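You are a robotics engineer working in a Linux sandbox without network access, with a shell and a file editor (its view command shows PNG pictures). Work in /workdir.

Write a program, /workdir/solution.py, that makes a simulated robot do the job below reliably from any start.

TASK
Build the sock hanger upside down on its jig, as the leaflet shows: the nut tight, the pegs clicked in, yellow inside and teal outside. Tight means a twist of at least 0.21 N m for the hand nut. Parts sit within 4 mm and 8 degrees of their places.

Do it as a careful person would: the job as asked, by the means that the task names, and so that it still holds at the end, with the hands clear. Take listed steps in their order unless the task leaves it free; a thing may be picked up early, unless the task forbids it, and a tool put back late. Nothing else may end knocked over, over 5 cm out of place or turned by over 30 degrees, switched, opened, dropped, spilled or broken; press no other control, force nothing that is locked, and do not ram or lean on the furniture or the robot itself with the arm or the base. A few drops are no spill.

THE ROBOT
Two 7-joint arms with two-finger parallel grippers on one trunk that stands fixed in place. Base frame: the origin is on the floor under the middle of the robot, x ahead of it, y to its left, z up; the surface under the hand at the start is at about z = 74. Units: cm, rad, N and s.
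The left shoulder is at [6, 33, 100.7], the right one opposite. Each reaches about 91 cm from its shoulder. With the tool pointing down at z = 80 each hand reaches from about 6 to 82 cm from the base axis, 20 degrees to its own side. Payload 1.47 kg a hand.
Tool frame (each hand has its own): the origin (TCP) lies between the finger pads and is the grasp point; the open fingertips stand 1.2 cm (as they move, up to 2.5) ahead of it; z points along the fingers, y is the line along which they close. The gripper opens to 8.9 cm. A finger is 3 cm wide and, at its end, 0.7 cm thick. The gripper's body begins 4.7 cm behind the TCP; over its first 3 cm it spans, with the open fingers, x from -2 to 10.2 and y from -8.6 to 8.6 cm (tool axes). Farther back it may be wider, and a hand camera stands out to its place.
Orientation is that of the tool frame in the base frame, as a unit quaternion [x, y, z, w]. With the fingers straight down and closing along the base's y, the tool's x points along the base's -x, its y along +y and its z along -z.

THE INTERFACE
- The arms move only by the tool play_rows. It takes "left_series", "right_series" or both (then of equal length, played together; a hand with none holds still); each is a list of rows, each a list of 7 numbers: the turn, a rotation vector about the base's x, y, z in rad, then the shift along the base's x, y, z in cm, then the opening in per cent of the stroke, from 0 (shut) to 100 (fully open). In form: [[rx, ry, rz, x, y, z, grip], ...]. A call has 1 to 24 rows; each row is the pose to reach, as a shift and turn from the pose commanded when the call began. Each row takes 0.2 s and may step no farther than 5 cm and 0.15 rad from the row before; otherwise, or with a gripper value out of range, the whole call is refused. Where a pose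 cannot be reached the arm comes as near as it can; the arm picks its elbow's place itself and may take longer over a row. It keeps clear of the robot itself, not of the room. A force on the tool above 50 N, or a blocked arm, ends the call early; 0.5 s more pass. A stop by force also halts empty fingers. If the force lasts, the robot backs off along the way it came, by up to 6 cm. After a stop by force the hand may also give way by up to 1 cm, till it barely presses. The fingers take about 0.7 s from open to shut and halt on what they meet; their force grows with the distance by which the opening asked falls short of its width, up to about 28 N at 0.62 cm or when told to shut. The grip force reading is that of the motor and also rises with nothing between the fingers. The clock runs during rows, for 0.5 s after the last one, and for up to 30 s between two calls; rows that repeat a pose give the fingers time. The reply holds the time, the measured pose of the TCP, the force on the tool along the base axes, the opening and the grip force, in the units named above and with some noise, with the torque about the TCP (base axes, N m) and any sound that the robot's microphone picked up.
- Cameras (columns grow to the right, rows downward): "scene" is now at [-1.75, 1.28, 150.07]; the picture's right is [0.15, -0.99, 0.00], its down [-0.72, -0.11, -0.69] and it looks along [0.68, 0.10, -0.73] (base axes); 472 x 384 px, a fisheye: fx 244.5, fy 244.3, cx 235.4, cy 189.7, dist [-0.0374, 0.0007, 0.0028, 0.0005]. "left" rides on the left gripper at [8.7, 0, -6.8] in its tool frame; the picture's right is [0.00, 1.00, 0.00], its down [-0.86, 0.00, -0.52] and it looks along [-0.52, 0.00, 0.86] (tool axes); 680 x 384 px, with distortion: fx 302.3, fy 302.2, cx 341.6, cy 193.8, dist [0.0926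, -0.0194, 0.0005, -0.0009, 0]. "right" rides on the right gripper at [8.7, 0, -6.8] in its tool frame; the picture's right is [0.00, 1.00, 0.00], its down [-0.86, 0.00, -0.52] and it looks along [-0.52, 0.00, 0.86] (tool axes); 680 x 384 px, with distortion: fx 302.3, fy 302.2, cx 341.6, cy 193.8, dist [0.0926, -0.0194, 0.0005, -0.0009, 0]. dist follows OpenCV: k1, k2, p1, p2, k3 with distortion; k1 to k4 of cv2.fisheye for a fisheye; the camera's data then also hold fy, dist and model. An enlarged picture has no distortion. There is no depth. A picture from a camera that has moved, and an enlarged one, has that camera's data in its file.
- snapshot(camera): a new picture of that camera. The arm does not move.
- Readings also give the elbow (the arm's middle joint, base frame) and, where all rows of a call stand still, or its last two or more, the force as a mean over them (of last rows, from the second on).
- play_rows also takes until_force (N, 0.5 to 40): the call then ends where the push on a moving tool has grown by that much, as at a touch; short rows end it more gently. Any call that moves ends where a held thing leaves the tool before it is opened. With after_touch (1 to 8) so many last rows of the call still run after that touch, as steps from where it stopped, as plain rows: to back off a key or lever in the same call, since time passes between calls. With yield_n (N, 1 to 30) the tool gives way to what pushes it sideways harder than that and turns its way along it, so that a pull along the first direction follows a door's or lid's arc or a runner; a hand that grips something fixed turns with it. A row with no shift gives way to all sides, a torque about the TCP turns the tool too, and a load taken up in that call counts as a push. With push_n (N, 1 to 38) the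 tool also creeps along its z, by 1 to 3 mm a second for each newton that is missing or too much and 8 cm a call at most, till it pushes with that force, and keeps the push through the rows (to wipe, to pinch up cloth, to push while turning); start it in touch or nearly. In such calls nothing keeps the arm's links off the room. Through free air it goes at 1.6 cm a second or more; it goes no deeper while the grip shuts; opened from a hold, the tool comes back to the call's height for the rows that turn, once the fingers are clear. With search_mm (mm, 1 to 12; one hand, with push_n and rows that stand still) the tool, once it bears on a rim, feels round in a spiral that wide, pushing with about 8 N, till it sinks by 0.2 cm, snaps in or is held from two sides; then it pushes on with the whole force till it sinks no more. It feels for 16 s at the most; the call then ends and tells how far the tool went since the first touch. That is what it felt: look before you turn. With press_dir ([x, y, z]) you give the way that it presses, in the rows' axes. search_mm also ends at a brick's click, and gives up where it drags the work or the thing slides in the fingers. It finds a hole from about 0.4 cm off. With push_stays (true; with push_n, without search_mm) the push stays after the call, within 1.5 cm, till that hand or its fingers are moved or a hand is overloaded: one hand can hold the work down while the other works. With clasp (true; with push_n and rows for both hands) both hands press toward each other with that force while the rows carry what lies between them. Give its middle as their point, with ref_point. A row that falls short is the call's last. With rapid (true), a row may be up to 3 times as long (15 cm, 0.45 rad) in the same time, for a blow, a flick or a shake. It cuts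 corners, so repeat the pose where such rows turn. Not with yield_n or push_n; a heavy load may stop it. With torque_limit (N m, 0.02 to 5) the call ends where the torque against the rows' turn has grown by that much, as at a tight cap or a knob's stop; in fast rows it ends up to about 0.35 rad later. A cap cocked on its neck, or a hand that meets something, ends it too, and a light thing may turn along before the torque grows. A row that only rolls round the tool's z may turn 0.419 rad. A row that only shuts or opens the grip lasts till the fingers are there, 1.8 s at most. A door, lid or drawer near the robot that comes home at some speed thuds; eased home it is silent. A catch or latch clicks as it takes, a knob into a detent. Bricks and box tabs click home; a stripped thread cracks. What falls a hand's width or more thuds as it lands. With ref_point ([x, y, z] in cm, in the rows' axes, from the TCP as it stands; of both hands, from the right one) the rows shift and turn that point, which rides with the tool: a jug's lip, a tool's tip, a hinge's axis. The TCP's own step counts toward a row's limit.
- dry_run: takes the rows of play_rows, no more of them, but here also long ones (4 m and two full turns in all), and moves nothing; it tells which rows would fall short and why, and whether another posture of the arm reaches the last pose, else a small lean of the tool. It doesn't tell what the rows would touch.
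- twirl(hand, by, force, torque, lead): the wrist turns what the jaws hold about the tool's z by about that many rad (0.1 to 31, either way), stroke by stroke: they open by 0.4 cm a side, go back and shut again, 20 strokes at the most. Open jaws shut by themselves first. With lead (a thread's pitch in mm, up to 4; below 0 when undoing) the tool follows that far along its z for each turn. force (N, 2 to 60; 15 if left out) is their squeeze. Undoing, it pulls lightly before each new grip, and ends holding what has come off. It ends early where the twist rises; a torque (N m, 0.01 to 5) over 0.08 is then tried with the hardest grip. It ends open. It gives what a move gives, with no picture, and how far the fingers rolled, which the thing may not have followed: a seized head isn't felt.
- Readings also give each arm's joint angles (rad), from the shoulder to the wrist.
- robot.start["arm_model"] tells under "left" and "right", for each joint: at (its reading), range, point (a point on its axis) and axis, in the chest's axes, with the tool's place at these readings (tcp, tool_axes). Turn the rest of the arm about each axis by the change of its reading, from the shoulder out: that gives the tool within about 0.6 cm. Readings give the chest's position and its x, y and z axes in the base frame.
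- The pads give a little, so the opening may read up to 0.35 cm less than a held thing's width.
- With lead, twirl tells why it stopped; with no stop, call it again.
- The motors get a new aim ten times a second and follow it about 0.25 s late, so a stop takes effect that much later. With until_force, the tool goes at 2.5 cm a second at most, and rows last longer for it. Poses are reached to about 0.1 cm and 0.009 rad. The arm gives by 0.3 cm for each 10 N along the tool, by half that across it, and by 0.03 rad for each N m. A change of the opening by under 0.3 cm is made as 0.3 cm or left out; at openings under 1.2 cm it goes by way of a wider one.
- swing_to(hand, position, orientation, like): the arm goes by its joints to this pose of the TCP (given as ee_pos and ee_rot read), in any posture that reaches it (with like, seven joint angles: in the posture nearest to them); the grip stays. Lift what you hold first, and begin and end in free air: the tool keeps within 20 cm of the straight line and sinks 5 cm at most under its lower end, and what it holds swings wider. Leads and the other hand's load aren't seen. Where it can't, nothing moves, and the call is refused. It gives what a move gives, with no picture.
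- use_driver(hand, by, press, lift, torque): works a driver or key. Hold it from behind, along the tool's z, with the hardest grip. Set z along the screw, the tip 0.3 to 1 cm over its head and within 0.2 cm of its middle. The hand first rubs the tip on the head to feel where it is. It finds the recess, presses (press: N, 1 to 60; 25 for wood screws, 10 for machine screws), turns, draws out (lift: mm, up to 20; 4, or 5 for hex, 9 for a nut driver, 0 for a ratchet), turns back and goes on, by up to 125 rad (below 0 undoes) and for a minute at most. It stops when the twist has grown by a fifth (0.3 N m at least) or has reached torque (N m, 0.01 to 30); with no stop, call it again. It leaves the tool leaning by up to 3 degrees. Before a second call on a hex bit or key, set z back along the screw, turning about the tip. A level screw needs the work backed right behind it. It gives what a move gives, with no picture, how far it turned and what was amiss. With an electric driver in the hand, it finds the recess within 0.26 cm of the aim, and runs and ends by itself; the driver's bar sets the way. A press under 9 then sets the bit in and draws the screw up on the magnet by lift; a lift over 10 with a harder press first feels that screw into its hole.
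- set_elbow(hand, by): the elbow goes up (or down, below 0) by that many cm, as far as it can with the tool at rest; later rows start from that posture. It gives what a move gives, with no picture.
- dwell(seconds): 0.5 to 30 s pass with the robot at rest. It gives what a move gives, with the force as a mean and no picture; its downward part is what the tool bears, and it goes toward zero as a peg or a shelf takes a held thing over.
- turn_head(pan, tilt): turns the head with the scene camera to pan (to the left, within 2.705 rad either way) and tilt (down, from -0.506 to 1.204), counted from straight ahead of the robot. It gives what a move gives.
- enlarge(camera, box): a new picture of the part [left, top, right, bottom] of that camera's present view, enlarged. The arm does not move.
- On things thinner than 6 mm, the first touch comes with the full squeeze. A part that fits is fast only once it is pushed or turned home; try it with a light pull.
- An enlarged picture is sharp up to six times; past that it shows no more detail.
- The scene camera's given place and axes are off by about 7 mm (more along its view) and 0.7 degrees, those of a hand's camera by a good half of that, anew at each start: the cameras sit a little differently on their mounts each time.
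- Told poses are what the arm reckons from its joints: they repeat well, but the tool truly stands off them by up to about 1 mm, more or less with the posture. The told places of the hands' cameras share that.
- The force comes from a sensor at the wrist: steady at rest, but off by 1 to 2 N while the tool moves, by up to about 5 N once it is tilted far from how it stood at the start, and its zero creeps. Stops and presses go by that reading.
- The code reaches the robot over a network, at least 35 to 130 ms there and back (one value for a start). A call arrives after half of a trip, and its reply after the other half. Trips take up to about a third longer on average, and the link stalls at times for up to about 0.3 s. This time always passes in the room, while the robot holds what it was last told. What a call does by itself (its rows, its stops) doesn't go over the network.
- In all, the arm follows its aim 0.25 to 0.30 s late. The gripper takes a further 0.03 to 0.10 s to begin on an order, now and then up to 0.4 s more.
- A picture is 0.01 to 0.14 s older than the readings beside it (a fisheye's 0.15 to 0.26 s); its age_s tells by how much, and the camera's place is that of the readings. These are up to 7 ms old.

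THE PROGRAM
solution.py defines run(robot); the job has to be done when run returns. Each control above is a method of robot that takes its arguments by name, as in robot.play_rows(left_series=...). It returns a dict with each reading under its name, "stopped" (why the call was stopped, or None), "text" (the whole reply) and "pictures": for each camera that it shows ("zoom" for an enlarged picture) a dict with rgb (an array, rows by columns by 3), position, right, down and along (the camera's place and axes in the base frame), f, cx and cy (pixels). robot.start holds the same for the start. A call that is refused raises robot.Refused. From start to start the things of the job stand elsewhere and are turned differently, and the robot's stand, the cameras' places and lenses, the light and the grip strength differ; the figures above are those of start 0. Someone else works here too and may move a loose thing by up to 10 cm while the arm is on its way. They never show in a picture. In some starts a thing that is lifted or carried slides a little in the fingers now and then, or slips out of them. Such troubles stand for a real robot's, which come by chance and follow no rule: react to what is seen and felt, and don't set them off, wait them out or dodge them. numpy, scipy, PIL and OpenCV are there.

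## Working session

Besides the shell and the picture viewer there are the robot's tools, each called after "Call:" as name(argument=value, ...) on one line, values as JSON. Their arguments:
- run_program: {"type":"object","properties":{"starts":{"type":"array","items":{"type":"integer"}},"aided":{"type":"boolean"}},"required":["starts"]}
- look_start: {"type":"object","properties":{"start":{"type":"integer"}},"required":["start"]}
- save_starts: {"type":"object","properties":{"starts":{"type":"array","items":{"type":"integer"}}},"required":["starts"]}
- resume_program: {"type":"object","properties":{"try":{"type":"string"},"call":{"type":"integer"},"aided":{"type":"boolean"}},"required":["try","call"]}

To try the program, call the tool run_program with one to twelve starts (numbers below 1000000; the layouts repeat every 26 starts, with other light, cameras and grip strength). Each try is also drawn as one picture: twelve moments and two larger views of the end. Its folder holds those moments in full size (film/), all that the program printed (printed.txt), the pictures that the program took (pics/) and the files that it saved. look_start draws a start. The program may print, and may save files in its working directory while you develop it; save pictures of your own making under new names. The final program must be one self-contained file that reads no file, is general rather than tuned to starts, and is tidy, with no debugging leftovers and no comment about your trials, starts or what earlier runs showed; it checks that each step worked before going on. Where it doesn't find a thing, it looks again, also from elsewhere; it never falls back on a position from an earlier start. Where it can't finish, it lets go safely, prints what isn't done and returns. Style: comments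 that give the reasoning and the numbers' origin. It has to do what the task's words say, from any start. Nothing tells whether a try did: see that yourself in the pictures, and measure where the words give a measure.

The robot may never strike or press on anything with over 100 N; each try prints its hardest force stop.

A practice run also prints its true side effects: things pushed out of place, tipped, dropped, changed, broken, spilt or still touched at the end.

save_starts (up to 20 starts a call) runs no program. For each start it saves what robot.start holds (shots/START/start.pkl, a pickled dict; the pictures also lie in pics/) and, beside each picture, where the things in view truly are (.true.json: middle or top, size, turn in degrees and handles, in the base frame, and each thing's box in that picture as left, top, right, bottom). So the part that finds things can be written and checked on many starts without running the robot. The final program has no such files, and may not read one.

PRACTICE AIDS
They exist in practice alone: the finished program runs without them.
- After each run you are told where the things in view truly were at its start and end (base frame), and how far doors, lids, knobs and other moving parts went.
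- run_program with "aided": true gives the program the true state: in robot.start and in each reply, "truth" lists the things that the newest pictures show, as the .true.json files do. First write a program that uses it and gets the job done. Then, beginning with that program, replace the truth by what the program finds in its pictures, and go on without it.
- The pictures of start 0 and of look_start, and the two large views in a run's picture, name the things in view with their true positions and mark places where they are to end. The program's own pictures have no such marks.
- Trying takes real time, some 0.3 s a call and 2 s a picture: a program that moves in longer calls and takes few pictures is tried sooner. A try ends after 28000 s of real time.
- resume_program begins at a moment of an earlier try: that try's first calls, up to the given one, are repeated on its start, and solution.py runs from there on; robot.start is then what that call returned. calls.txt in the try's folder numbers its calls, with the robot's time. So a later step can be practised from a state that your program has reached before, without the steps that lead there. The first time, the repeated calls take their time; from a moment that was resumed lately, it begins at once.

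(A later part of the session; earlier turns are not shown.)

```bash
cd /workdir; cat src/f_stray.py src/g_bench.py
```

```text
# ---------------------------------------------------------------- finding a peg that has been dropped
# It may lie or lean on anything, or stand in a hole again, so its pose is found from several pictures together.
class Sighting:
    """A picture, as to a peg of one colour: under and over are the view less what could hide one under and over the jig's top."""

    def __init__(self, under, over, colour):
        self.under, self.over, self.colour = under, over, colour

    def view(self, part):
        return self.under if part.middle[2] < JIG_TOP else self.over

    def patches(self):
        """The patches of that colour, largest first, each as the points where its lines of sight meet the table."""
        cell, points = 0.2, ground(self.over, TABLE, 0.2)
        count, labels = cv2.connectedComponents(cv2.dilate(np.uint8(self.over.plan(self.colour, points)[0] > 0.5), np.ones((3, 3))))
        patches = [points[labels == label] for label in range(1, count)]
        return sorted((patch for patch in patches if len(patch) * cell ** 2 > 3), key=len, reverse=True)      # cm2; a whole peg covers 10

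    def score(self, spines):
        """For each row of points along a peg: 1 for one with the colour, -1 for one that plainly lacks it, -2 for colour round them."""
        view, axes = self.over, unit(spines[:, -1:] - spines[:, :1])
        pixels = view.project(spines)
        colour = view.sample(self.colour, pixels)
        hidden = np.where(spines[..., 2] < JIG_TOP, view.sample(self.under.hidden, pixels), view.sample(view.hidden, pixels))
        aside = 1.3 * unit(np.cross(axes, spines[:, :1] - view.eye))
        around = np.hstack([spines[:, 1::3] + aside, spines[:, 1::3] - aside, spines[:, :1] - 0.8 * axes, spines[:, -1:] + 0.8 * axes])
        return (colour - (1 - colour) * (1 - hidden) * view.inside(pixels)).sum(1) - 2 * view.read(self.colour, around).sum(1)

    def overlap(self, part):
        """What the part's shape shares with the patch round it, over what either takes up; and the share of it that is in sight."""
        view = self.view(part)
        shape = view.cover(part.pieces())
        patch = self.colour * cv2.dilate(shape, np.ones((2 * pixels_for(view, part.middle, 1.0) + 1,) * 2))
        shown = shape * np.maximum(1 - view.hidden, self.colour)
        whole = PEG_HEIGHT * PEG_THICK * (view.focal[0] / np.linalg.norm(part.middle - view.eye)) ** 2
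        return np.minimum(shown, patch).sum() / max(np.maximum(shown, patch).sum(), 1), shown.sum() / whole


def unrest(spines, solids, holes):
    """For each row of points along a peg, by how many cm it is sunk into things, or has a half that neither they nor a hole bear."""
    gaps = clearance(spines, solids)
    unborne = np.maximum(gaps.reshape(len(gaps), 2, -1).min(-1) - 0.9, 0).sum(1)
    off_hole = np.linalg.norm(spines[:, [0, -1], None] - holes, axis=-1).min((1, 2)) - 0.6
    return np.maximum(0.5 - gaps[:, 2:-2], 0).sum(1) + np.clip(off_hole, 0, unborne)


def guess_spine(sightings, patch, solids, holes):
    """Points along a peg: random lines through the last picture's patch are tried, and the best varied less and less."""
    eye, random, count = sightings[-1].over.eye, np.random.default_rng(0), 8000
    rays = (patch[random.integers(len(patch), size=count)] - eye) / (TABLE - eye[2])
    axes = unit(random.normal(size=(count, 3)) * [1, 1, 0.5])
    middles = eye + rays * (TABLE + 0.6 + 11 * random.random((count, 1)) ** 2 - eye[2]) + axes * random.uniform(-3, 3, (count, 1))
    for spread in (0.6, 0.5, 0.4, 0.3, 0.2, 0.15, 0.1, 0.05, 0):
        spines = middles[:, None] + axes[:, None] * np.linspace(-0.45, 0.45, 12)[:, None] * PEG_HEIGHT
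        scores = sum(sighting.score(spines) for sighting in sightings) - 3 * unrest(spines, solids, holes)
        best = np.tile(np.argsort(-scores)[:50], 30)
        noise = spread * random.normal(size=(3, len(best), 3)) * (np.arange(len(best)) >= 50)[:, None]
        sight = unit(middles[best] - eye)            # a picture tells least along its line of sight
        middles, axes = middles[best] + noise[0] / 2 + 2 * noise[2, :, :1] * sight, unit(axes[best] + noise[1] / 5 + noise[2, :, 1:2] / 2 * sight)
    return spines[best[0]]


def flat_poses(kind, spine, eye, level):
    """The poses of a peg that lies on this level and looks from the eye as this spine does: flat or on a lever, either way round."""
    first, last = (eye + (end - eye) * (level + PEG_THICK / 2 - eye[2]) / (end - eye)[2] for end in spine[[0, -1]])
    return [kind.resting((first + last) / 2, turn(z=np.arctan2(way[1], way[0]) - np.arctan2(lie[1, 2], lie[0, 2])) @ lie, level)
            for way in (last - first, first - last) for lie in kind.lies[::2]]


def spot_stray(sightings, kind, patch, solids, holes):
    """The peg that makes this patch in the last picture, or None.

    Most pegs come to lie on something level, so a freely fitted pose has to agree a tenth better with the pictures.
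    Earlier pictures that disagree are out of date, and those from much farther off would only blur the fit.
    """
    def agreement(part):
        return sum(shared * min(1, 2 * shown) for shared, shown in (sighting.overlap(part) for sighting in sightings))

    def best_of(poses, spread):
        parts = sorted((Part(kind, pose @ shift(z=along)) for pose in poses for along in (-0.7, 0, 0.7)), key=agreement)[-5:]
        for part in parts:
            frame = part.pose @ shift(*kind.middle) if spread[2] else shift(*part.middle)
            part.pose, _ = fit([sighting.view(part) for sighting in sightings], kind.edges, part.pose, spread, (0.6, 0.25, 0.12), frame)
        return max(parts, key=agreement, default=None)

    eye, spine = sightings[-1].over.eye, guess_spine(sightings, patch, solids, holes)
    middle, axis = spine.mean(0), unit(spine[-1] - spine[0])
    sightings = [old for old in sightings if np.linalg.norm(old.over.eye - middle) < max(36, np.linalg.norm(eye - middle) + 12)]
    frame = shift(*middle) @ turn(z=np.arctan2(axis[1], axis[0])) @ turn(y=np.arccos(axis[2]))
    free = best_of([frame @ turn(x=end) @ turn(z=roll) @ shift(*-kind.middle) for end in (0, np.pi) for roll in np.arange(4) * np.pi / 4],
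                   [0.3, 0.3, 0.4, 0.06, 0.06, 0.3])
    flat = best_of([pose for level in (TABLE, TABLE + RACK_SIZE[2], JIG_TOP) for pose in flat_poses(kind, spine, eye, level)
                    if unrest(carry(pose, kind.spine)[None], solids, holes)[0] < 0.4], [0.5, 0.5, 0, 0, 0, 0.15])
    part = flat if flat and agreement(flat) > 0.9 * agreement(free) else free
    print('  stray', len(sightings), part.middle.round(2), part.pose[2, :3].round(2), 'flat %.2f free %.2f' % (agreement(flat) if flat else 0, agreement(free)), np.round([s.overlap(part) for s in sightings], 2).tolist())  # DEBUG
    shared, shown = np.transpose([sighting.overlap(part) for sighting in sightings])
    if shared[-1] > 0.5 and shown[-1] > 0.25 and (shared[shown > 0.25] > 0.4).all():
        return Part(kind, part.pose, np.linalg.norm(part.middle - eye))
    return spot_stray(sightings[1:], kind, patch, solids, holes) if len(sightings) > 1 else None


def slip_between(sighting, kind, pose, pads):
    """Roughly the pose of a held peg that has slid or turned far between the pads."""
    slips = grid(np.linspace(-1.8, 1.8, 13), np.linspace(-1.2, 1.2, 9), np.linspace(-0.9, 0.9, 19))
    poses = pads @ shifts(slips[:, :2] @ np.array([X, UP])) @ turns(slips[:, 2:] * Y) @ inverse(pads) @ pose
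    return poses[(sighting.score(carry(poses, kind.spine)) - abs(slips) @ [0.3, 0.3, 1.0]).argmax()]
# ---------------------------------------------------------------- what stands where
BAR_SEATS = [turn(z=k * np.pi / 3) @ shift(PIN_CIRCLE, 0, BAR_HEIGHT) for k in range(6)]
NEEDED = {BAR: 6, DISC: 1, NUT: 1, PEGS['yellow']: 6, PEGS['teal']: 6}          # in the leaflet's order


class Bench:
    """Everything on the table, as it was last seen."""

    def __init__(self, centre, leaflet):
        self.jig, self.hub, self.leaflet = shift(*centre), shift(*centre), leaflet
        self.rack, self.slots = None, rack_slots()
        self.rack_lost = True
        self.loose = []
        self.sightings = {kind: [] for kind in PEGS.values()}                             # of dropped pegs, since one was last touched
        self.upset = False                           # whether a part may have been dropped or knocked over
        self.bumps = []                              # places where something unseen was in the way
        self.traces = []                             # places to look at first for what is missing, the last one first
        self.filled = {kind: set() for kind in NEEDED}
        self.swing = np.zeros(6)                     # each bar's turn about its pin; the ribs leave it 4 degrees either way

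    def seat(self, kind, k):
        if kind in (DISC, NUT):
            return self.hub @ shift(z=BAR_HEIGHT + DISC_HEIGHT + NUT_HEIGHT * (kind is NUT))
        bar = self.hub @ BAR_SEATS[k] @ turn(z=self.swing[k])
        return bar if kind is BAR else bar @ shift(SOCKET[kind.tint], 0, -PEG_PLUG)

    def fitted(self, *kinds):
        return [Part(kind, self.seat(kind, k)) for kind in kinds or NEEDED for k in sorted(self.filled[kind])]

    def racked(self):
        return [Part(PEGS[tint], self.rack @ slot) for slot, tint in self.slots] if self.rack is not None else []

    def holes(self):
        """The rack's empty holes."""
        return [self.rack @ hole for hole, _ in rack_slots() if all(distance(hole, taken) > 1 for taken, _ in self.slots)]

    def supply(self, kind):
        return [part for part in self.loose + ([] if self.rack_lost else self.racked()) if part.kind is kind]

    def lacking(self, kind):
        return NEEDED[kind] - len(self.filled[kind])

    def take(self, part):
        if part in self.loose:
            self.sightings[part.kind] = []
        self.loose = [other for other in self.loose if other is not part]
        if self.rack is not None:
            self.slots = [(slot, tint) for slot, tint in self.slots if distance(self.rack @ slot, part.pose) > 1e-6]

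    def lay(self, part):
        """Notes a part that has been put down; a peg that stands is in the rack, and a bar falls from an edge onto a side."""
        if part.kind in PEGS.values() and part.upright:
            self.slots.append((inverse(self.rack) @ part.pose, part.kind.tint))
        elif part.kind is BAR:
            level = carry(part.pose, BAR.corners)[:, 2].min()
            self.loose.append(Part(BAR, BAR.resting(part.middle, turn(z=heading(part.pose)) @ BAR.nearest_lie(part.pose), level)))
        else:
            self.loose.append(part)

    def legs(self):
        return [Box(self.jig, (-JIG_LEG[0], y - JIG_LEG[2], TABLE - JIG_TOP), (JIG_LEG[0], y + JIG_LEG[2], -JIG_THICK))
                for y in (-JIG_LEG[1], JIG_LEG[1])]

    def furniture(self):
        """The jig's plate and legs, the hub with its pins and its stud, the leaflet and the rack's board."""
        centre = self.jig[:3, 3]
        solids = [Drum(centre, JIG_RADIUS, JIG_TOP - JIG_THICK, JIG_TOP - 0.15), Drum(centre, RIB_END, JIG_TOP, JIG_TOP + PIN_HEIGHT),
                  Drum(centre, NUT_BORE, JIG_TOP, JIG_TOP + STUD_HEIGHT), Easel(self.leaflet), *self.legs()]
        if self.rack is not None:
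            solids.append(Box(self.rack, BOARD.low, BOARD.high))
        return solids

    def solids(self, but=None):
        parts = [part for part in self.loose + self.racked() + self.fitted() if but is None or distance(part.pose, but.pose) > 1e-6]
        return self.furniture() + [solid for part in parts for solid in part.solids()]

    def vacant(self, kind, pose, gap, but=()):
        """Whether the middle line of a part at this pose keeps the gap to loose parts and to places that were found blocked."""
        solids = [solid for part in self.loose if part not in but for solid in part.solids()]
        return clearance(carry(pose, kind.spine), solids + [Drum(bump, 1, bump[2] - 1, bump[2] + 1) for bump in self.bumps]).min() > gap

    # ---- what hides what
    def hanger_pieces(self, *kinds):
        return [piece for part in self.fitted(*kinds) for piece in part.pieces()]

    def leaflet_piece(self):
        half = LEAFLET_WIDTH / 2 + 0.7
        return carry(self.leaflet, np.vstack([grid([-0.7, LEAFLET_DEPTH], [-half, half], [0]),
                                              grid([LEAFLET_SETBACK - 0.7, LEAFLET_DEPTH], [-half, half], [LEAFLET_HEIGHT])]))

    def rack_view(self, view):
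        """The picture without the pegs in the rack."""
        return view.behind([piece for part in self.racked() for piece in part.pieces()])

    def table_view(self, view):
        """The picture without what the jig, the hanger and the leaflet hide of the table."""
        legs = [carry(leg.pose, grid(*zip(-leg.half, leg.half))) for leg in self.legs()]
        return view.behind([carry(self.jig, barrel(JIG_RADIUS, -JIG_THICK, 0, 48)), self.leaflet_piece(), *legs, *self.hanger_pieces()])

    def plate_view(self, view, kind):
        """The picture without what could pass for this kind of part on the jig's plate; the hub has the disc's colour."""
        hub = [carry(self.hub, barrel(HUB_RADIUS + 0.2, 0, PIN_HEIGHT))] if kind is DISC else []
        return view.behind([*hub, carry(self.hub, barrel(0.7, 0, STUD_HEIGHT)), *self.hanger_pieces()])

    def sighting(self, view, kind):
        """The picture as to a dropped peg: its colour counts where it is not that of a known peg, a socket's ring or the leaflet."""
        known = [piece for part in self.racked() + self.fitted(kind) + self.loose if part.kind is kind for piece in part.pieces()]
        rings = [carry(self.seat(kind, k), barrel(RING_RADIUS, PEG_PLUG, PEG_PLUG)) for k in self.filled[BAR]]
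        explained = view.behind([*known, *rings, self.leaflet_piece()], pixels_for(view, self.jig[:3, 3], 0.3)).hidden
        over = self.rack_view(self.plate_view(view, kind))
        return Sighting(self.table_view(over), over, cv2.morphologyEx(view.tint(kind.tint), cv2.MORPH_CLOSE, np.ones((3, 3))) * (1 - explained))

    # ---- keeping track
    def scan(self, view):
        """Checks the known loose parts that this picture should show, forgets those that have gone, and adds new ones."""
        levels = [level for level in (JIG_TOP, TABLE) if view.eye[2] > level + 4]
        if JIG_TOP in levels:
            self.notice_spin(view)
        table = self.table_view(view)
        self.scan_rack(table)
        table = self.rack_view(table)

        def seen(kind, level):
            return table if level < JIG_TOP else self.plate_view(view, kind)

        for part in list(self.loose):
            there = seen(part.kind, part.middle[2])
            close = np.linalg.norm(part.middle - view.eye) < max(part.range, 40) and view.eye[2] > part.middle[2] + 3.5
            if close and there.shows(carry(part.pose, part.kind.face)).mean() > 0.5:
                self.loose.remove(part)
                again = None if part.kind in PEGS.values() else spot_again(there, part)
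                self.loose += [again] if again else []
        for kind in (BAR, DISC, NUT):
            for level in levels if self.lacking(kind) else ():
                there = seen(kind, level).behind([piece for part in self.loose if part.kind is kind for piece in part.pieces()])
                for part in spot(there, kind, level, self.upset):
                    self.add(self.bed(there, part) if kind is BAR else part)
        for kind in () if self.rack_lost else PEGS.values():
            while len(self.supply(kind)) < self.lacking(kind) and self.find_stray(view, kind):
                pass

    def find_stray(self, view, kind):
        """Looks for a peg that is neither in its place in the rack nor on the hanger, and tells whether it found one."""
        sightings, holes, solids = self.sightings[kind][-2:] + [self.sighting(view, kind)], self.holes(), self.solids()
        found = (spot_stray(sightings, kind, patch, solids, np.array(holes)[:, :3, 3]) for patch in sightings[-1].patches()[:3])
        part = next((part for part in found if part and np.linalg.norm(part.middle - self.jig[:3, 3]) < 62), None)
        if part is None:
            return False
        self.sightings[kind] = sightings
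        hole = min(holes, key=lambda hole: distance(hole, part.pose))
        if part.pose[2, 2] > np.cos(0.1) and distance(hole, part.pose) < 0.7:
            self.lay(Part(kind, shift(*hole[:3, 3]) @ turn(z=heading(part.pose))))
        else:
            self.loose.append(part)
        return True

    def bed(self, view, bar):
        """A bar is sighted as if on the bare table or plate; this lifts it, along the line of sight, onto what it lies on."""
        middle, spine, solids = bar.middle, carry(bar.pose, BAR.spine), self.solids(but=bar)
        if clearance(spine, solids).min() > 0.1 or clearance(spine, self.legs()).min() < 0.1:
            return bar
        rise, tilt = grid(np.arange(0, 3.5, 0.15), sorted(np.linspace(-0.45, 0.45, 13), key=abs)).T
        poses = (shifts(middle + rise[:, None] * (view.eye - middle) / (view.eye - middle)[2])
                 @ turns(tilt[:, None] * unit(np.cross(UP, spine[-1] - spine[0]))) @ shift(*-middle) @ bar.pose)
        clear = clearance(carry(poses, BAR.spine), solids).min(-1) > 0.45
        return clear.any() and settle(view, BAR, poses[clear.argmax()], 0.7) or bar

    def add(self, part):
        """Takes up a new sighting if a part can lie there; where there are too many, the oldest sighting is stale."""
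        away = np.linalg.norm((part.middle - self.jig[:3, 3])[:2])
        if away > (JIG_RADIUS if part.middle[2] > JIG_TOP else 62) or clearance(part.middle[None], self.furniture())[0] < 0.2:
            return
        self.loose = [other for other in self.loose if np.linalg.norm(other.middle - part.middle) > 1.5] + [part]
        if len(self.supply(part.kind)) > self.lacking(part.kind):
            self.loose.remove(next(other for other in self.loose if other.kind is part.kind))

    def scan_rack(self, view):
        """Follows the rack, looks for it anew if it is not where it was, and strikes off pegs that have left it."""
        if not self.slots:
            return
        if self.rack is not None and np.linalg.norm(self.rack[:3, 3] - view.eye) < 45 and view.shows(carry(self.rack, 4 * spokes(12))).mean() > 0.5:
            self.rack_lost = not self.fit_rack(view)
            if self.rack_lost:
                self.traces.append(self.rack[:3, 3])
            for part in () if self.rack_lost else self.racked():
                if plainly_missing(view, part.kind, part.pose):
                    self.take(part)
                    self.traces.append(part.middle)
        if self.rack_lost:
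            rack, share = spot_rack(view, self.slots)
            if share > 0.8:
                self.rack, self.rack_lost = rack, False
                self.fit_rack(view)
            elif share > 0.2:
                self.traces.append(rack[:3, 3])

    def fit_rack(self, view):
        """Tells whether the rack is about where it was, by its pegs or its board, and if so takes in where exactly."""
        pegs = [(slot, PEGS[tint]) for slot, tint in self.slots if view.shows(carry(self.rack @ slot, PEGS[tint].face)).mean() > 0.7]

        def edges(view, pose):
            return [kind.outline(view, pose @ slot).moved(slot) for slot, kind in pegs]

        rack, _ = fit([view], edges, self.rack, [0.5, 0.5, 0, 0, 0, 0.04], (0.6, 0.25, 0.12))
        if sum(looks_like(view, kind, rack @ slot) for slot, kind in pegs) > 0.7 * len(pegs):
            self.rack = rack
            return True
        return fit([self.rack_view(view)], BOARD.edges, self.rack, [0.1, 0.1, 0, 0, 0, 0.01], (0.4, 0.25))[1][0] > 0.6

    def notice_spin(self, view):
        """The hub spins at a touch. Each point that is shown votes for the heading that puts a bar on a white strip."""
        bars = [inverse(self.hub) @ self.seat(BAR, k) for k in self.filled[BAR]]
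        if not bars:
            return
        view, angles = view.behind(self.hanger_pieces(DISC, NUT, *PEGS.values())), np.linspace(-0.5, 0.5, 101)
        along = np.r_[np.arange(0.8, 5, 0.5), np.arange(6.8, 11, 0.5)]                    # not on the hole and the rings
        tracks = np.array([carry(self.hub @ turns(angles[:, None] * UP), np.vstack([carry(bar, grid(along, [y], [z])) for bar in bars]))
                           for y, z in ((0, 0), (-1.6, -0.7), (1.6, -0.7))])
        white = view.read(whiteness(view), tracks)
        votes = ((np.clip(white[0] - white[1:].max(0), 0, 0.25) * 8 - 1) * view.shows(tracks).all(0)).sum(1)
        votes = gaussian_filter1d(votes, 3, mode='nearest')
        if votes.max() > max(votes[50], 0) + 8:
            self.hub = self.hub @ turn(z=angles[votes.argmax()])

    def confirm(self, view, kind, k):
        """Tells whether the picture settles that the part is on its seat or is not; if it is not, the seat counts as free."""
        pose = self.seat(kind, k)
        ring = [carry(pose, barrel(RING_RADIUS + 0.4, PEG_PLUG, PEG_PLUG))] if kind in PEGS.values() else []      # it has the peg's colour
        if plainly_missing(view.behind(ring), kind, pose):
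            self.filled[kind].remove(k)
            self.traces.append(pose[:3, 3])
        return k not in self.filled[kind] or looks_like(view, kind, pose)

    def follow_hub(self, view):
        """Measures the hub anew, by its rim and by the bars on it: it spins at a touch, and has a millimetre of play.

        The disc hides the ribs, so the hub's heading is taken to be the one that most bars agree on.
        Gives how much too high the hub seemed to be.
        """
        self.notice_spin(view)
        bars = {k: inverse(self.hub) @ self.seat(BAR, k) for k in self.filled[BAR]}
        rim_view, bar_view = view.behind(self.hanger_pieces()), view.behind(self.hanger_pieces(DISC, NUT, *PEGS.values()))

        def bar_edges(view, pose):
            found = [BAR.outline(view, pose), *RINGS.values()]
            return [edge.only(bar_view.shows(carry(pose, edge.points)) & (edge.points[:, 0] > 2.5)) for edge in found]

        def edges(view, pose):
            return [edge.moved(bar) for bar in bars.values() for edge in bar_edges(view, pose @ bar)] + rims(rim_view, pose)

        hub, _ = fit([view], edges, self.jig @ turn(z=heading(self.hub)), [0.2, 0.2, 0.12, 0, 0, 0.05 if bars else 0], (0.5, 0.2, 0.12))
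        for k, bar in bars.items():
            if (bar_edges(view, hub @ bar)[0].points[:, 0] > 6).sum() >= 8:
                pose, shares = fit([view], bar_edges, hub @ bar, [0, 0, 0, 0, 0, 0.04], (0.7, 0.25, 0.12))
                self.swing[k] += heading(inverse(hub @ bar) @ pose) * (shares[0] > 0.6)
        common = np.median(self.swing[list(bars)]) if bars else 0.0
        self.swing[list(bars)] -= common
        # A turn of the hub moves a bar's outer half a third more than the same turn about its pin.
        self.hub = shift(z=JIG_TOP - hub[2, 3]) @ hub @ turn(z=0.75 * common)
        return hub[2, 3] - JIG_TOP
```

```bash
cd /workdir; cat src/h_plan.py
```

```text
# ---------------------------------------------------------------- how to take a part and where to put it
APPROACH = 4.5                                       # from here the camera has the whole part between the open fingers
HOVER = {BAR: 3.2, DISC: 5.0, NUT: 3.6, **dict.fromkeys(PEGS.values(), 3.2)}

# Plain grasps come before awkward ones; at last those are tried whose lean and swing lie between the usual steps.
TIERS = [(2.0, 0, 0), (4.0, 0, 0), (6.0, 0, 0)] + [(np.inf, *between) for between in grid([0, -0.05, 0.05], [0, -0.05, 0.05])]

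Grasp = namedtuple('Grasp', 'tool held width opening cost')       # held is the part's pose in the tool frame
Target = namedtuple('Target', 'seat pose cost')                   # seat is None for a place to rest and take it anew
Plan = namedtuple('Plan', 'hand part grasp way_out target')


def grasps(part, dearest, more_lean=0.0, more_swing=0.0):
    """The ways to take a part with the fingers closing level, up to a cost, as a Grasp of arrays.

    A leaning tool holds with the lower corner of its fingertips. Beside the jig's rim or at the end of the arm's reach
    a part is held off the pads' middle (by side), or taken askew (by swing), so that the closing fingers turn it square.
    """
    kind, found = part.kind, []
    leans, swings = 0.15 * np.arange(-7, 8), 0.15 * (np.zeros(1) if kind in (DISC, NUT) else np.arange(-6, 7))
    ways = grid(leans + more_lean, (0, np.pi), swings + more_swing, (1.7, 1.0), [0] if kind is BAR else np.arange(-3, 4) * 0.42)
    costs = abs(ways) @ [1.5, 0, 4, 0, 1.5] + 2 * (ways[:, 2] != 0) + 1.2 * (1.7 - ways[:, 3])
    floor = carry(part.pose, kind.corners)[:, 2].min()
    for point, axis, width, bite, cost in kind.pinches:
        point, across = carry(part.pose, [point])[0], part.pose[:3, :3] @ axis
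        if abs(across[2]) > 0.35:
            continue
        down = unit(across * across[2] - UP)
        frame = np.eye(4)
        frame[:3, :3] = np.column_stack([np.cross(across, down), across, down])
        # Where the pinched point lies on the 3 cm wide pad: off its middle, and in from its tip.
        bite, sine, cosine = min(bite, point[2] - floor - 0.28), np.sin(ways[:, 0]), np.cos(ways[:, 0])
        off = np.sign(sine) * np.maximum(np.minimum(3 * abs(sine), 1.0), 1.5 - (bite - 0.1 * cosine) / (abs(sine) + 1e-6)) + ways[:, 4]
        depth = (bite - 1.5 * abs(sine) + off * sine) / cosine
        openings = width / np.cos(ways[:, 2]) + 2.4 * abs(np.tan(ways[:, 2])) + ways[:, 3]
        fits = (abs(off) < 1.3) & (depth > 0.08) & (openings < STROKE + 0.15) & (cost + costs < dearest)
        if not fits.any():
            continue
        lean, flip, swing = ways[fits, :3].T
        square = frame @ turns(flip[:, None] * UP) @ turns(lean[:, None] * Y) @ shifts(
            np.column_stack([off[fits], 0 * lean, depth[fits] - tip_ahead(width)]))
        found.append(Grasp(shift(*point) @ turns(swing[:, None] * UP) @ square, inverse(shift(*point) @ square) @ part.pose,
                           np.full(len(lean), width), np.minimum(openings[fits], STROKE), cost + costs[fits]))
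    return Grasp(*map(np.concatenate, zip(*found))) if found else None


def seats(bench, kind, shoulder, parts=()):
    """The free seats for these parts. Round ones go on at any spin, and pegs best with their levers along the bar, as in the leaflet.

    Those far from the shoulder are filled first, while there is still a choice among the parts; those beside the rack
    last, since a peg there stands in the way of taking the others.
    """
    targets, racked = [], [part.middle for part in bench.racked()] if kind in PEGS.values() else []
    for k in sorted(set(range(NEEDED[kind])) - bench.filled[kind]):
        seat = Part(kind, bench.seat(kind, k))
        far = max(0, np.linalg.norm((seat.middle - shoulder)[:2]) - 64)
        close = max([0] + [14 - np.linalg.norm((seat.middle - peg)[:2]) for peg in racked])
        for spin in ([0] if kind is BAR else np.arange(12) * np.pi / 6) if bench.vacant(kind, seat.pose, 0.7, parts) else ():
            across = kind in PEGS.values() and abs(np.sin(spin)) > 0.1
            targets.append(Target(k, seat.pose @ turn(z=spin), 5.0 * across - 0.2 * far + 0.15 * close))
    return targets


def free_places(bench, kind, poses, cost, gap):
    """Targets at those poses that the part can come down on with this gap to everything but what it is to rest on."""
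    solids, rises = bench.solids(), np.arange(gap + 1, 9)[:, None, None] * UP
    return [Target(None, pose, cost) for pose in poses if clearance(carry(pose, kind.skin) + rises, solids).min() > gap]


def between_bars(bench, kind, radius, turned):
    """Poses on the jig's plate in each gap between the bars' seats where nothing lies, turned so from the outward direction."""
    gaps = [bench.jig @ turn(z=heading(bench.hub) + (k + 0.5) * np.pi / 3) @ shift(radius) for k in range(6)]
    poses = [kind.resting(gap[:3, 3], turn(z=heading(gap)) @ pose, JIG_TOP) for gap in gaps for pose in turned]
    return [pose for pose in poses if bench.vacant(kind, pose, 2.2)]


def rests(bench, kind):
    """The rack's empty holes for a peg; for the other parts, places on the jig's plate, which both hands reach."""
    if kind in PEGS.values():
        return free_places(bench, kind, [hole @ turn(z=spin) for hole in bench.holes() for spin in np.arange(12) * np.pi / 6], 6.0, 1.0)
    spins = [turn(z=spin) for spin in np.arange(0, 2 * np.pi, np.pi if kind is BAR else np.pi / 3)]
    return [Target(None, pose, 6.0) for pose in between_bars(bench, kind, 12.3 if kind is BAR else 11.3, spins)]


def tipping_places(bench, bar):
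    """For a bar that has rolled: set down on an edge, 1.07 rad back toward upright, it falls the rest of a quarter turn.

    It would fall back from less than 0.86 rad. Its held end and the lower finger have to be beyond the plate's rim.
    """
    roll = np.arctan2(bar.pose[2, 1], bar.pose[2, 2])
    rolls = [angle - 1.07 * np.sign(angle) for angle in (roll, roll - 2 * np.pi * np.sign(roll)) if abs(angle) < np.pi + 0.5]
    return [Target(None, pose, 6.0) for pose in between_bars(bench, BAR, 13.2, [turn(z=end) @ turn(x=roll) for end in (0, np.pi) for roll in rolls])]


def clearings(bench, kind, pose):
    """Free places on the table on both sides of the jig, for a part to lie there on the side that is undermost in this pose."""
    lie = kind.nearest_lie(pose)
    poses = [kind.resting(bench.jig[:2, 3] + offset, turn(z=spin) @ lie, TABLE)
             for offset in grid([-8, -2, 4, 10], [-38, -32, -26, 26, 32, 38]) for spin in np.arange(8) * np.pi / 4]
    solids = bench.solids()
    return [Target(None, pose, 9.0) for pose in poses if clearance(carry(pose, kind.skin) + 4 * UP, solids).min() > 4 and bench.vacant(kind, pose, 0.5)]


def hold_cost(kind, held):
    """How ill each hold suits the part's seat."""
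    tool = inverse(held)
    if kind is BAR:
        # Held far from its hole, a bar turns in the fingers when it meets the pin. The camera sees most from the hole's side.
        tips = carry(tool, [(0, 0, tip_ahead(BAR_WIDTH))])[..., 0, 0]
        return np.where(tips > 9, np.inf, 0.8 * (tool[..., 0, 0] > 0))
    if kind is NUT:
        # The wrist turns it about the tool's axis.
        return np.where((tool[..., 2, 2] > -np.cos(0.07)) | (np.linalg.norm(held[..., :2, 3], axis=-1) > 0.4), np.inf, 0)
    if kind is DISC:
        return np.zeros(held.shape[:-2])
    return np.where(carry(tool, [(0, 0, tip_ahead(PEG_THICK))])[..., 0, 2] < 2.8, np.inf, 0)       # a peg is pushed home by its jaws


def reach_cost(slack):
    """The arm follows to within 0.1 cm of full stretch, but grows soft in the last half cm."""
    return np.where(slack > 0.12, 0.3 * np.maximum(0, 4 - slack) + 8 * np.maximum(0, 0.7 - slack), np.inf)


def put_costs(hand, kind, tools, helds, targets):
    """What it costs to bring each hold from its tool pose to each target; infinite where the arm does not reach."""
    ends = np.array([target.pose for target in targets]) @ inverse(helds)[:, None]
    slack = np.minimum(hand.slack(ends), hand.slack(shift(z=HOVER[kind] + 3) @ ends))
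    costs = np.array([target.cost for target in targets]) + reach_cost(slack - 0.3) + hand.effort(tools[:, None], ends)
    costs += np.where([target.seat is not None for target in targets], hold_cost(kind, helds)[:, None], 0)
    return np.where(ends[..., 2, 2] < -0.42, costs, np.inf)


def tips_over(tool):
    """Whether one finger is under the part, as when a bar is set on its edge."""
    return abs(tool[2, 1]) > 0.7


def release_opening(tool, width):
    return width + (2.4 if tips_over(tool) else 1.2)


def can_put(hand, held, width, target, solids, least=0.0):
    """Whether the hand has room to come down on the target and to open there."""
    tool = target.pose @ inverse(held)
    return hand.room(shifts(np.array([0, 1.5, 3, 5, 8])[:, None] * UP) @ tool, release_opening(tool, width), solids).min() > least


def way_in(tool):
    """The poses by which a hand comes down from above and then goes along its fingers to this one."""
    ready = tool @ shift(z=-APPROACH)
    return np.vstack([shifts(np.array([9, 5, 2])[:, None] * UP) @ ready, ready @ shifts(np.linspace(0, APPROACH, 4)[:, None] * UP)])


def way_out(hand, part, grasp, solids):
    """The poses by which hand and part get to where they can rise freely, as from under the jig's rim; None if there are none."""
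    if hand.room(way_in(grasp.tool), grasp.opening, solids).min() < 0:
        return None
    load = carry(grasp.tool @ grasp.held, part.kind.skin)
    racked = part.kind in PEGS.values() and part.upright
    first = UP * (PEG_PLUG + 0.25 if racked else 0.3)
    gap = clearance(load + first, solids).min()
    if gap < 0.1 and np.linalg.norm(turn_between(grasp.tool @ grasp.held, part.pose)) > 0.01:
        return None                                  # the closing fingers would turn it against something
    backs = [-far * grasp.tool[:3, 2] for far in (3, 6, 9)]
    for aside in [UP, 2.5 * UP] + backs + [far * ray + rise * UP for far in (1.5, 3, 5, 8, 11) for rise in (1.5, 3.5) for ray in spokes(12)]:
        offsets = first + np.vstack([line(0 * UP, aside), aside + line(UP, 8 * UP)])
        gaps, path = clearance(load + offsets[:, None], solids).min(1), shifts(offsets) @ grasp.tool
        if gaps.min() > min(gap - 0.02, 0.35) and gaps[-9:].min() > 0.6 and hand.slack(path).min() > 0:
            room = hand.room(path, grasp.width, solids)
            tight = np.flatnonzero(room[-8:] < 0.3)
            if room.min() > 0:
                return [path[0], path[-9], *path[-8:][tight[-1:]]]
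    return None


def hidden_share(eyes, points, solids):
    """For each eye, the share of the points that the solids hide from it."""
    return (clearance(np.linspace(points + 0.5 * UP, eyes[..., None, :], 25)[1:], solids).min(0) < 0.1).mean(-1)


def nearest_shoulder(hands, parts):
    return min((hand.shoulder for hand in hands), key=lambda shoulder: sum(np.linalg.norm(part.middle - shoulder) for part in parts))


def open_grasps(part, tier, solids):
    """The grasps of a tier, less those that a few of the hand's points already rule out."""
    grasp = grasps(part, *tier)
    if grasp is None:
        return None
    openings, free = grasp.opening.round(1), np.zeros(len(grasp.cost), bool)
    for opening in np.unique(openings):
        free[openings == opening] = clearance(carry(grasp.tool[openings == opening], hand_points(opening)[0][::7]), solids).min(-1) > 0.2
    return Grasp(*(field[free] for field in grasp)) if free.any() else None


def shun_cost(tools, shunned):
    """Tool poses within about 3 cm and 0.35 rad of one that has failed are avoided, and ruled out after a second failure."""
    failures = sum((np.exp(-((tools - pose)[:, :3] ** 2 * [4, 4, 4, 0.1]).sum((1, 2))) for pose in shunned), np.zeros(len(tools)))
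    return np.where(failures > 1.2, np.inf, 3 * failures)


def plan_transfer(bench, hands, parts, targets, tier, shunned=(), useful=lambda target: True):
    """The cheapest way to take one of the parts to one of the useful targets, or None.

    Reach is weighed for all ways at once; room takes longer and is checked in the order of cost.
    """
    ways, solids = [], {part: bench.solids(but=part) for part in parts}
    for part in parts if targets else ():
        grasp = open_grasps(part, tier, solids[part])
        for hand in hands if grasp else ():
            slack = np.min([hand.slack(tool) for tool in (grasp.tool, grasp.tool @ shift(z=-APPROACH), shift(z=8) @ grasp.tool)], 0)
            cost = grasp.cost + shun_cost(grasp.tool, shunned) + reach_cost(slack) + hand.effort(hand.pose, grasp.tool) + 0.6 * hand.parked
            reached = np.argsort(cost)[:min((cost < tier[0] + 3).sum(), 1500)]
            costs = cost[reached, None] + put_costs(hand, part.kind, grasp.tool[reached], grasp.held[reached], targets)
            ways += [(row.min(), hand, part, Grasp(*(field[k] for field in grasp)), row) for k, row in zip(reached, costs)]
    best = (np.inf, None)
    for least, hand, part, grasp, row in sorted(ways, key=lambda way: way[0]):
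        if least >= best[0]:
            break
        out = way_out(hand, part, grasp, solids[part])
        if out and hidden_share((grasp.tool @ shift(z=-APPROACH) @ hand.mount)[:3, 3], carry(part.pose, part.kind.face), solids[part]) > 0.5:
            row = row + 3                            # the last look would not show the part
        for index in np.argsort(row) if out else ():
            if row[index] < best[0] and can_put(hand, grasp.held, grasp.width, targets[index], solids[part]) and useful(targets[index]):
                best = row[index], Plan(hand, part, grasp, out, targets[index])
    return best[1]


def leads_on(bench, hands, kind, tier, onward):
    """A test of whether a part that is put on a target can be taken from there to one of the onward(part) targets."""
    verdicts = {}

    def useful(target):
        key, part = target.pose.tobytes(), Part(kind, target.pose)
        if key not in verdicts:
            verdicts[key] = target.seat is not None or plan_transfer(bench, hands, [part], onward(part), tier)
        return verdicts[key]

    return useful


def plan_next(bench, hands, parts, shunned):
    """For each tier of grasps the direct way comes before the one by a resting place; a clearing is the last resort."""
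    kind = parts[0].kind
    goals, stops = seats(bench, kind, nearest_shoulder(hands, parts), parts), rests(bench, kind)
    rolled = [part for part in parts if kind is BAR and not part.upright]
    to_seat = leads_on(bench, hands, kind, TIERS[0], lambda part: goals)
    to_stop = leads_on(bench, hands, kind, (8.0, 0, 0), lambda part: tipping_places(bench, part) if kind is BAR and not part.upright else goals + stops)
    for tier in TIERS:
        plan = plan_transfer(bench, hands, parts, goals, tier, shunned) or plan_transfer(bench, hands, parts, stops, tier, shunned, to_seat)
        for part in rolled:
            plan = plan or plan_transfer(bench, hands, [part], tipping_places(bench, part), tier, shunned)
        for part in parts if tier[0] == np.inf else ():
            plan = plan or plan_transfer(bench, hands, [part], clearings(bench, kind, part.pose), tier, shunned, to_stop)
        if plan:
            return plan
    return None


def plan_drag(bench, hands, part, shunned):
    """For a lying part that no grasp gets at: a hand, its pose with the shut fingertips on the part, and the way to draw it.

    A leaning tool bears with the lower edge of its fingertips. The best way ends with most free space over and round the part.
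    """
    solids, spine, skin = bench.solids(but=part), carry(part.pose, part.kind.spine), carry(part.pose, part.kind.skin)
    ways = np.vstack([far * spokes(12) for far in (2.5, 5, 8)])
    paths = np.linspace(0 * ways, ways, 9, axis=1)
    gaps = clearance(skin + 0.4 * UP + paths[:, :, None], solids).min(-1)
    space = np.minimum(clearance(spine + ways[:, None, None] + np.arange(2, 12, 2)[:, None, None] * UP, solids), 4).mean((1, 2))
    stays = np.linalg.norm((part.middle + ways - bench.jig[:3, 3])[:, :2], axis=1) < (JIG_RADIUS - 1.5 if part.middle[2] > JIG_TOP else 45)
    costs = np.where((gaps.min(1) > np.minimum(gaps[:, 0] - 0.1, 0.2)) & stays, 0.04 * np.linalg.norm(ways, axis=1) - space, np.inf)
    lean, spin = grid([0, 0.25, -0.25, 0.5, -0.5, 0.75, -0.75, 1.0, -1.0], np.arange(12) * np.pi / 6).T
    tips = turns(spin[:, None] * UP) @ FINGERS_DOWN @ turns(lean[:, None] * Y) @ shifts(np.outer(1.4 * np.sign(lean), X) - tip_ahead(0) * UP)
    points = sorted(spine[1:-1:2] + (skin[:, 2].max() - part.middle[2]) * UP, key=lambda point: np.linalg.norm(point - part.middle))
    tools = np.array([shift(*point) @ tip for tip in tips for point in points])
    tools = tools[shun_cost(tools, shunned) < 1.5]
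    for hand in sorted(hands, key=lambda hand: np.linalg.norm(hand.shoulder - part.middle)):
        free = [tool for tool in tools[np.minimum(hand.slack(tools), hand.slack(tools @ shift(z=-APPROACH))) > 1]
                if hand.room(way_in(tool), 0, solids).min() > 0]
        for k in np.argsort(costs)[:min(np.isfinite(costs).sum(), 12)]:
            for tool in free:
                path = shifts(np.vstack([paths[k], ways[k] + 3 * UP])) @ tool
                if hand.slack(path).min() > 0.5 and hand.room(path, 0, solids).min() > 0:
                    return hand, tool, ways[k]
    return None


def plan_put(bench, hand, kind, held, targets, useful=lambda target: True):
    """The best target for what the hand holds as it does now, or None; the fingers' gap may be used up for that."""
    costs = put_costs(hand, kind, hand.pose[None], held[None], targets)[0] if targets else []
    reached, solids = [targets[k] for k in np.argsort(costs) if np.isfinite(costs[k])], bench.solids()
    return next((target for target in reached if can_put(hand, held, hand.span, target, solids, -0.22) and useful(target)), None)


def vantage(bench, hands, points, far, screens, last_eye):
    """A hand and a tool pose from which its camera sees most of the points past the screens, from this far, and not as last time."""
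    tilt, bearing, roll = grid([0.1, 0.35, 0.6, 0.85], np.arange(12) * np.pi / 6, np.arange(12) * np.pi / 6).T
    # The fingers hide the lower third of the picture, so the camera aims 0.15 rad under the points.
    cameras = (shift(*points.mean(0)) @ turns(bearing[:, None] * UP) @ turns(tilt[:, None] * Y) @ turns(roll[:, None] * UP)
               @ shift(z=far) @ turn(x=np.pi - 0.15))
    demerit = 5 * hidden_share(cameras[:, :3, 3], points, screens) + 1.5 * np.exp(-((cameras[:, :3, 3] - last_eye) ** 2).sum(1) / 10 ** 2)
    ways = []
    for hand in hands:
        tools = cameras @ inverse(hand.mount)
        costs = demerit + tilt + (1 + tools[:, 2, 2]) * 3 + 2 * hand.effort(hand.pose, tools) + 0.3 * hand.parked
        ways += [(cost, hand, tool) for cost, tool, slack in zip(costs, tools, hand.slack(tools)) if slack > 2 and tool[2, 2] < -0.65]
    solids = bench.solids()
    for _, hand, tool in sorted(ways, key=lambda way: way[0]):
        if hand.room(tool[None], STROKE, solids)[0] > 2.5:
            return hand, tool
    return None, None
```

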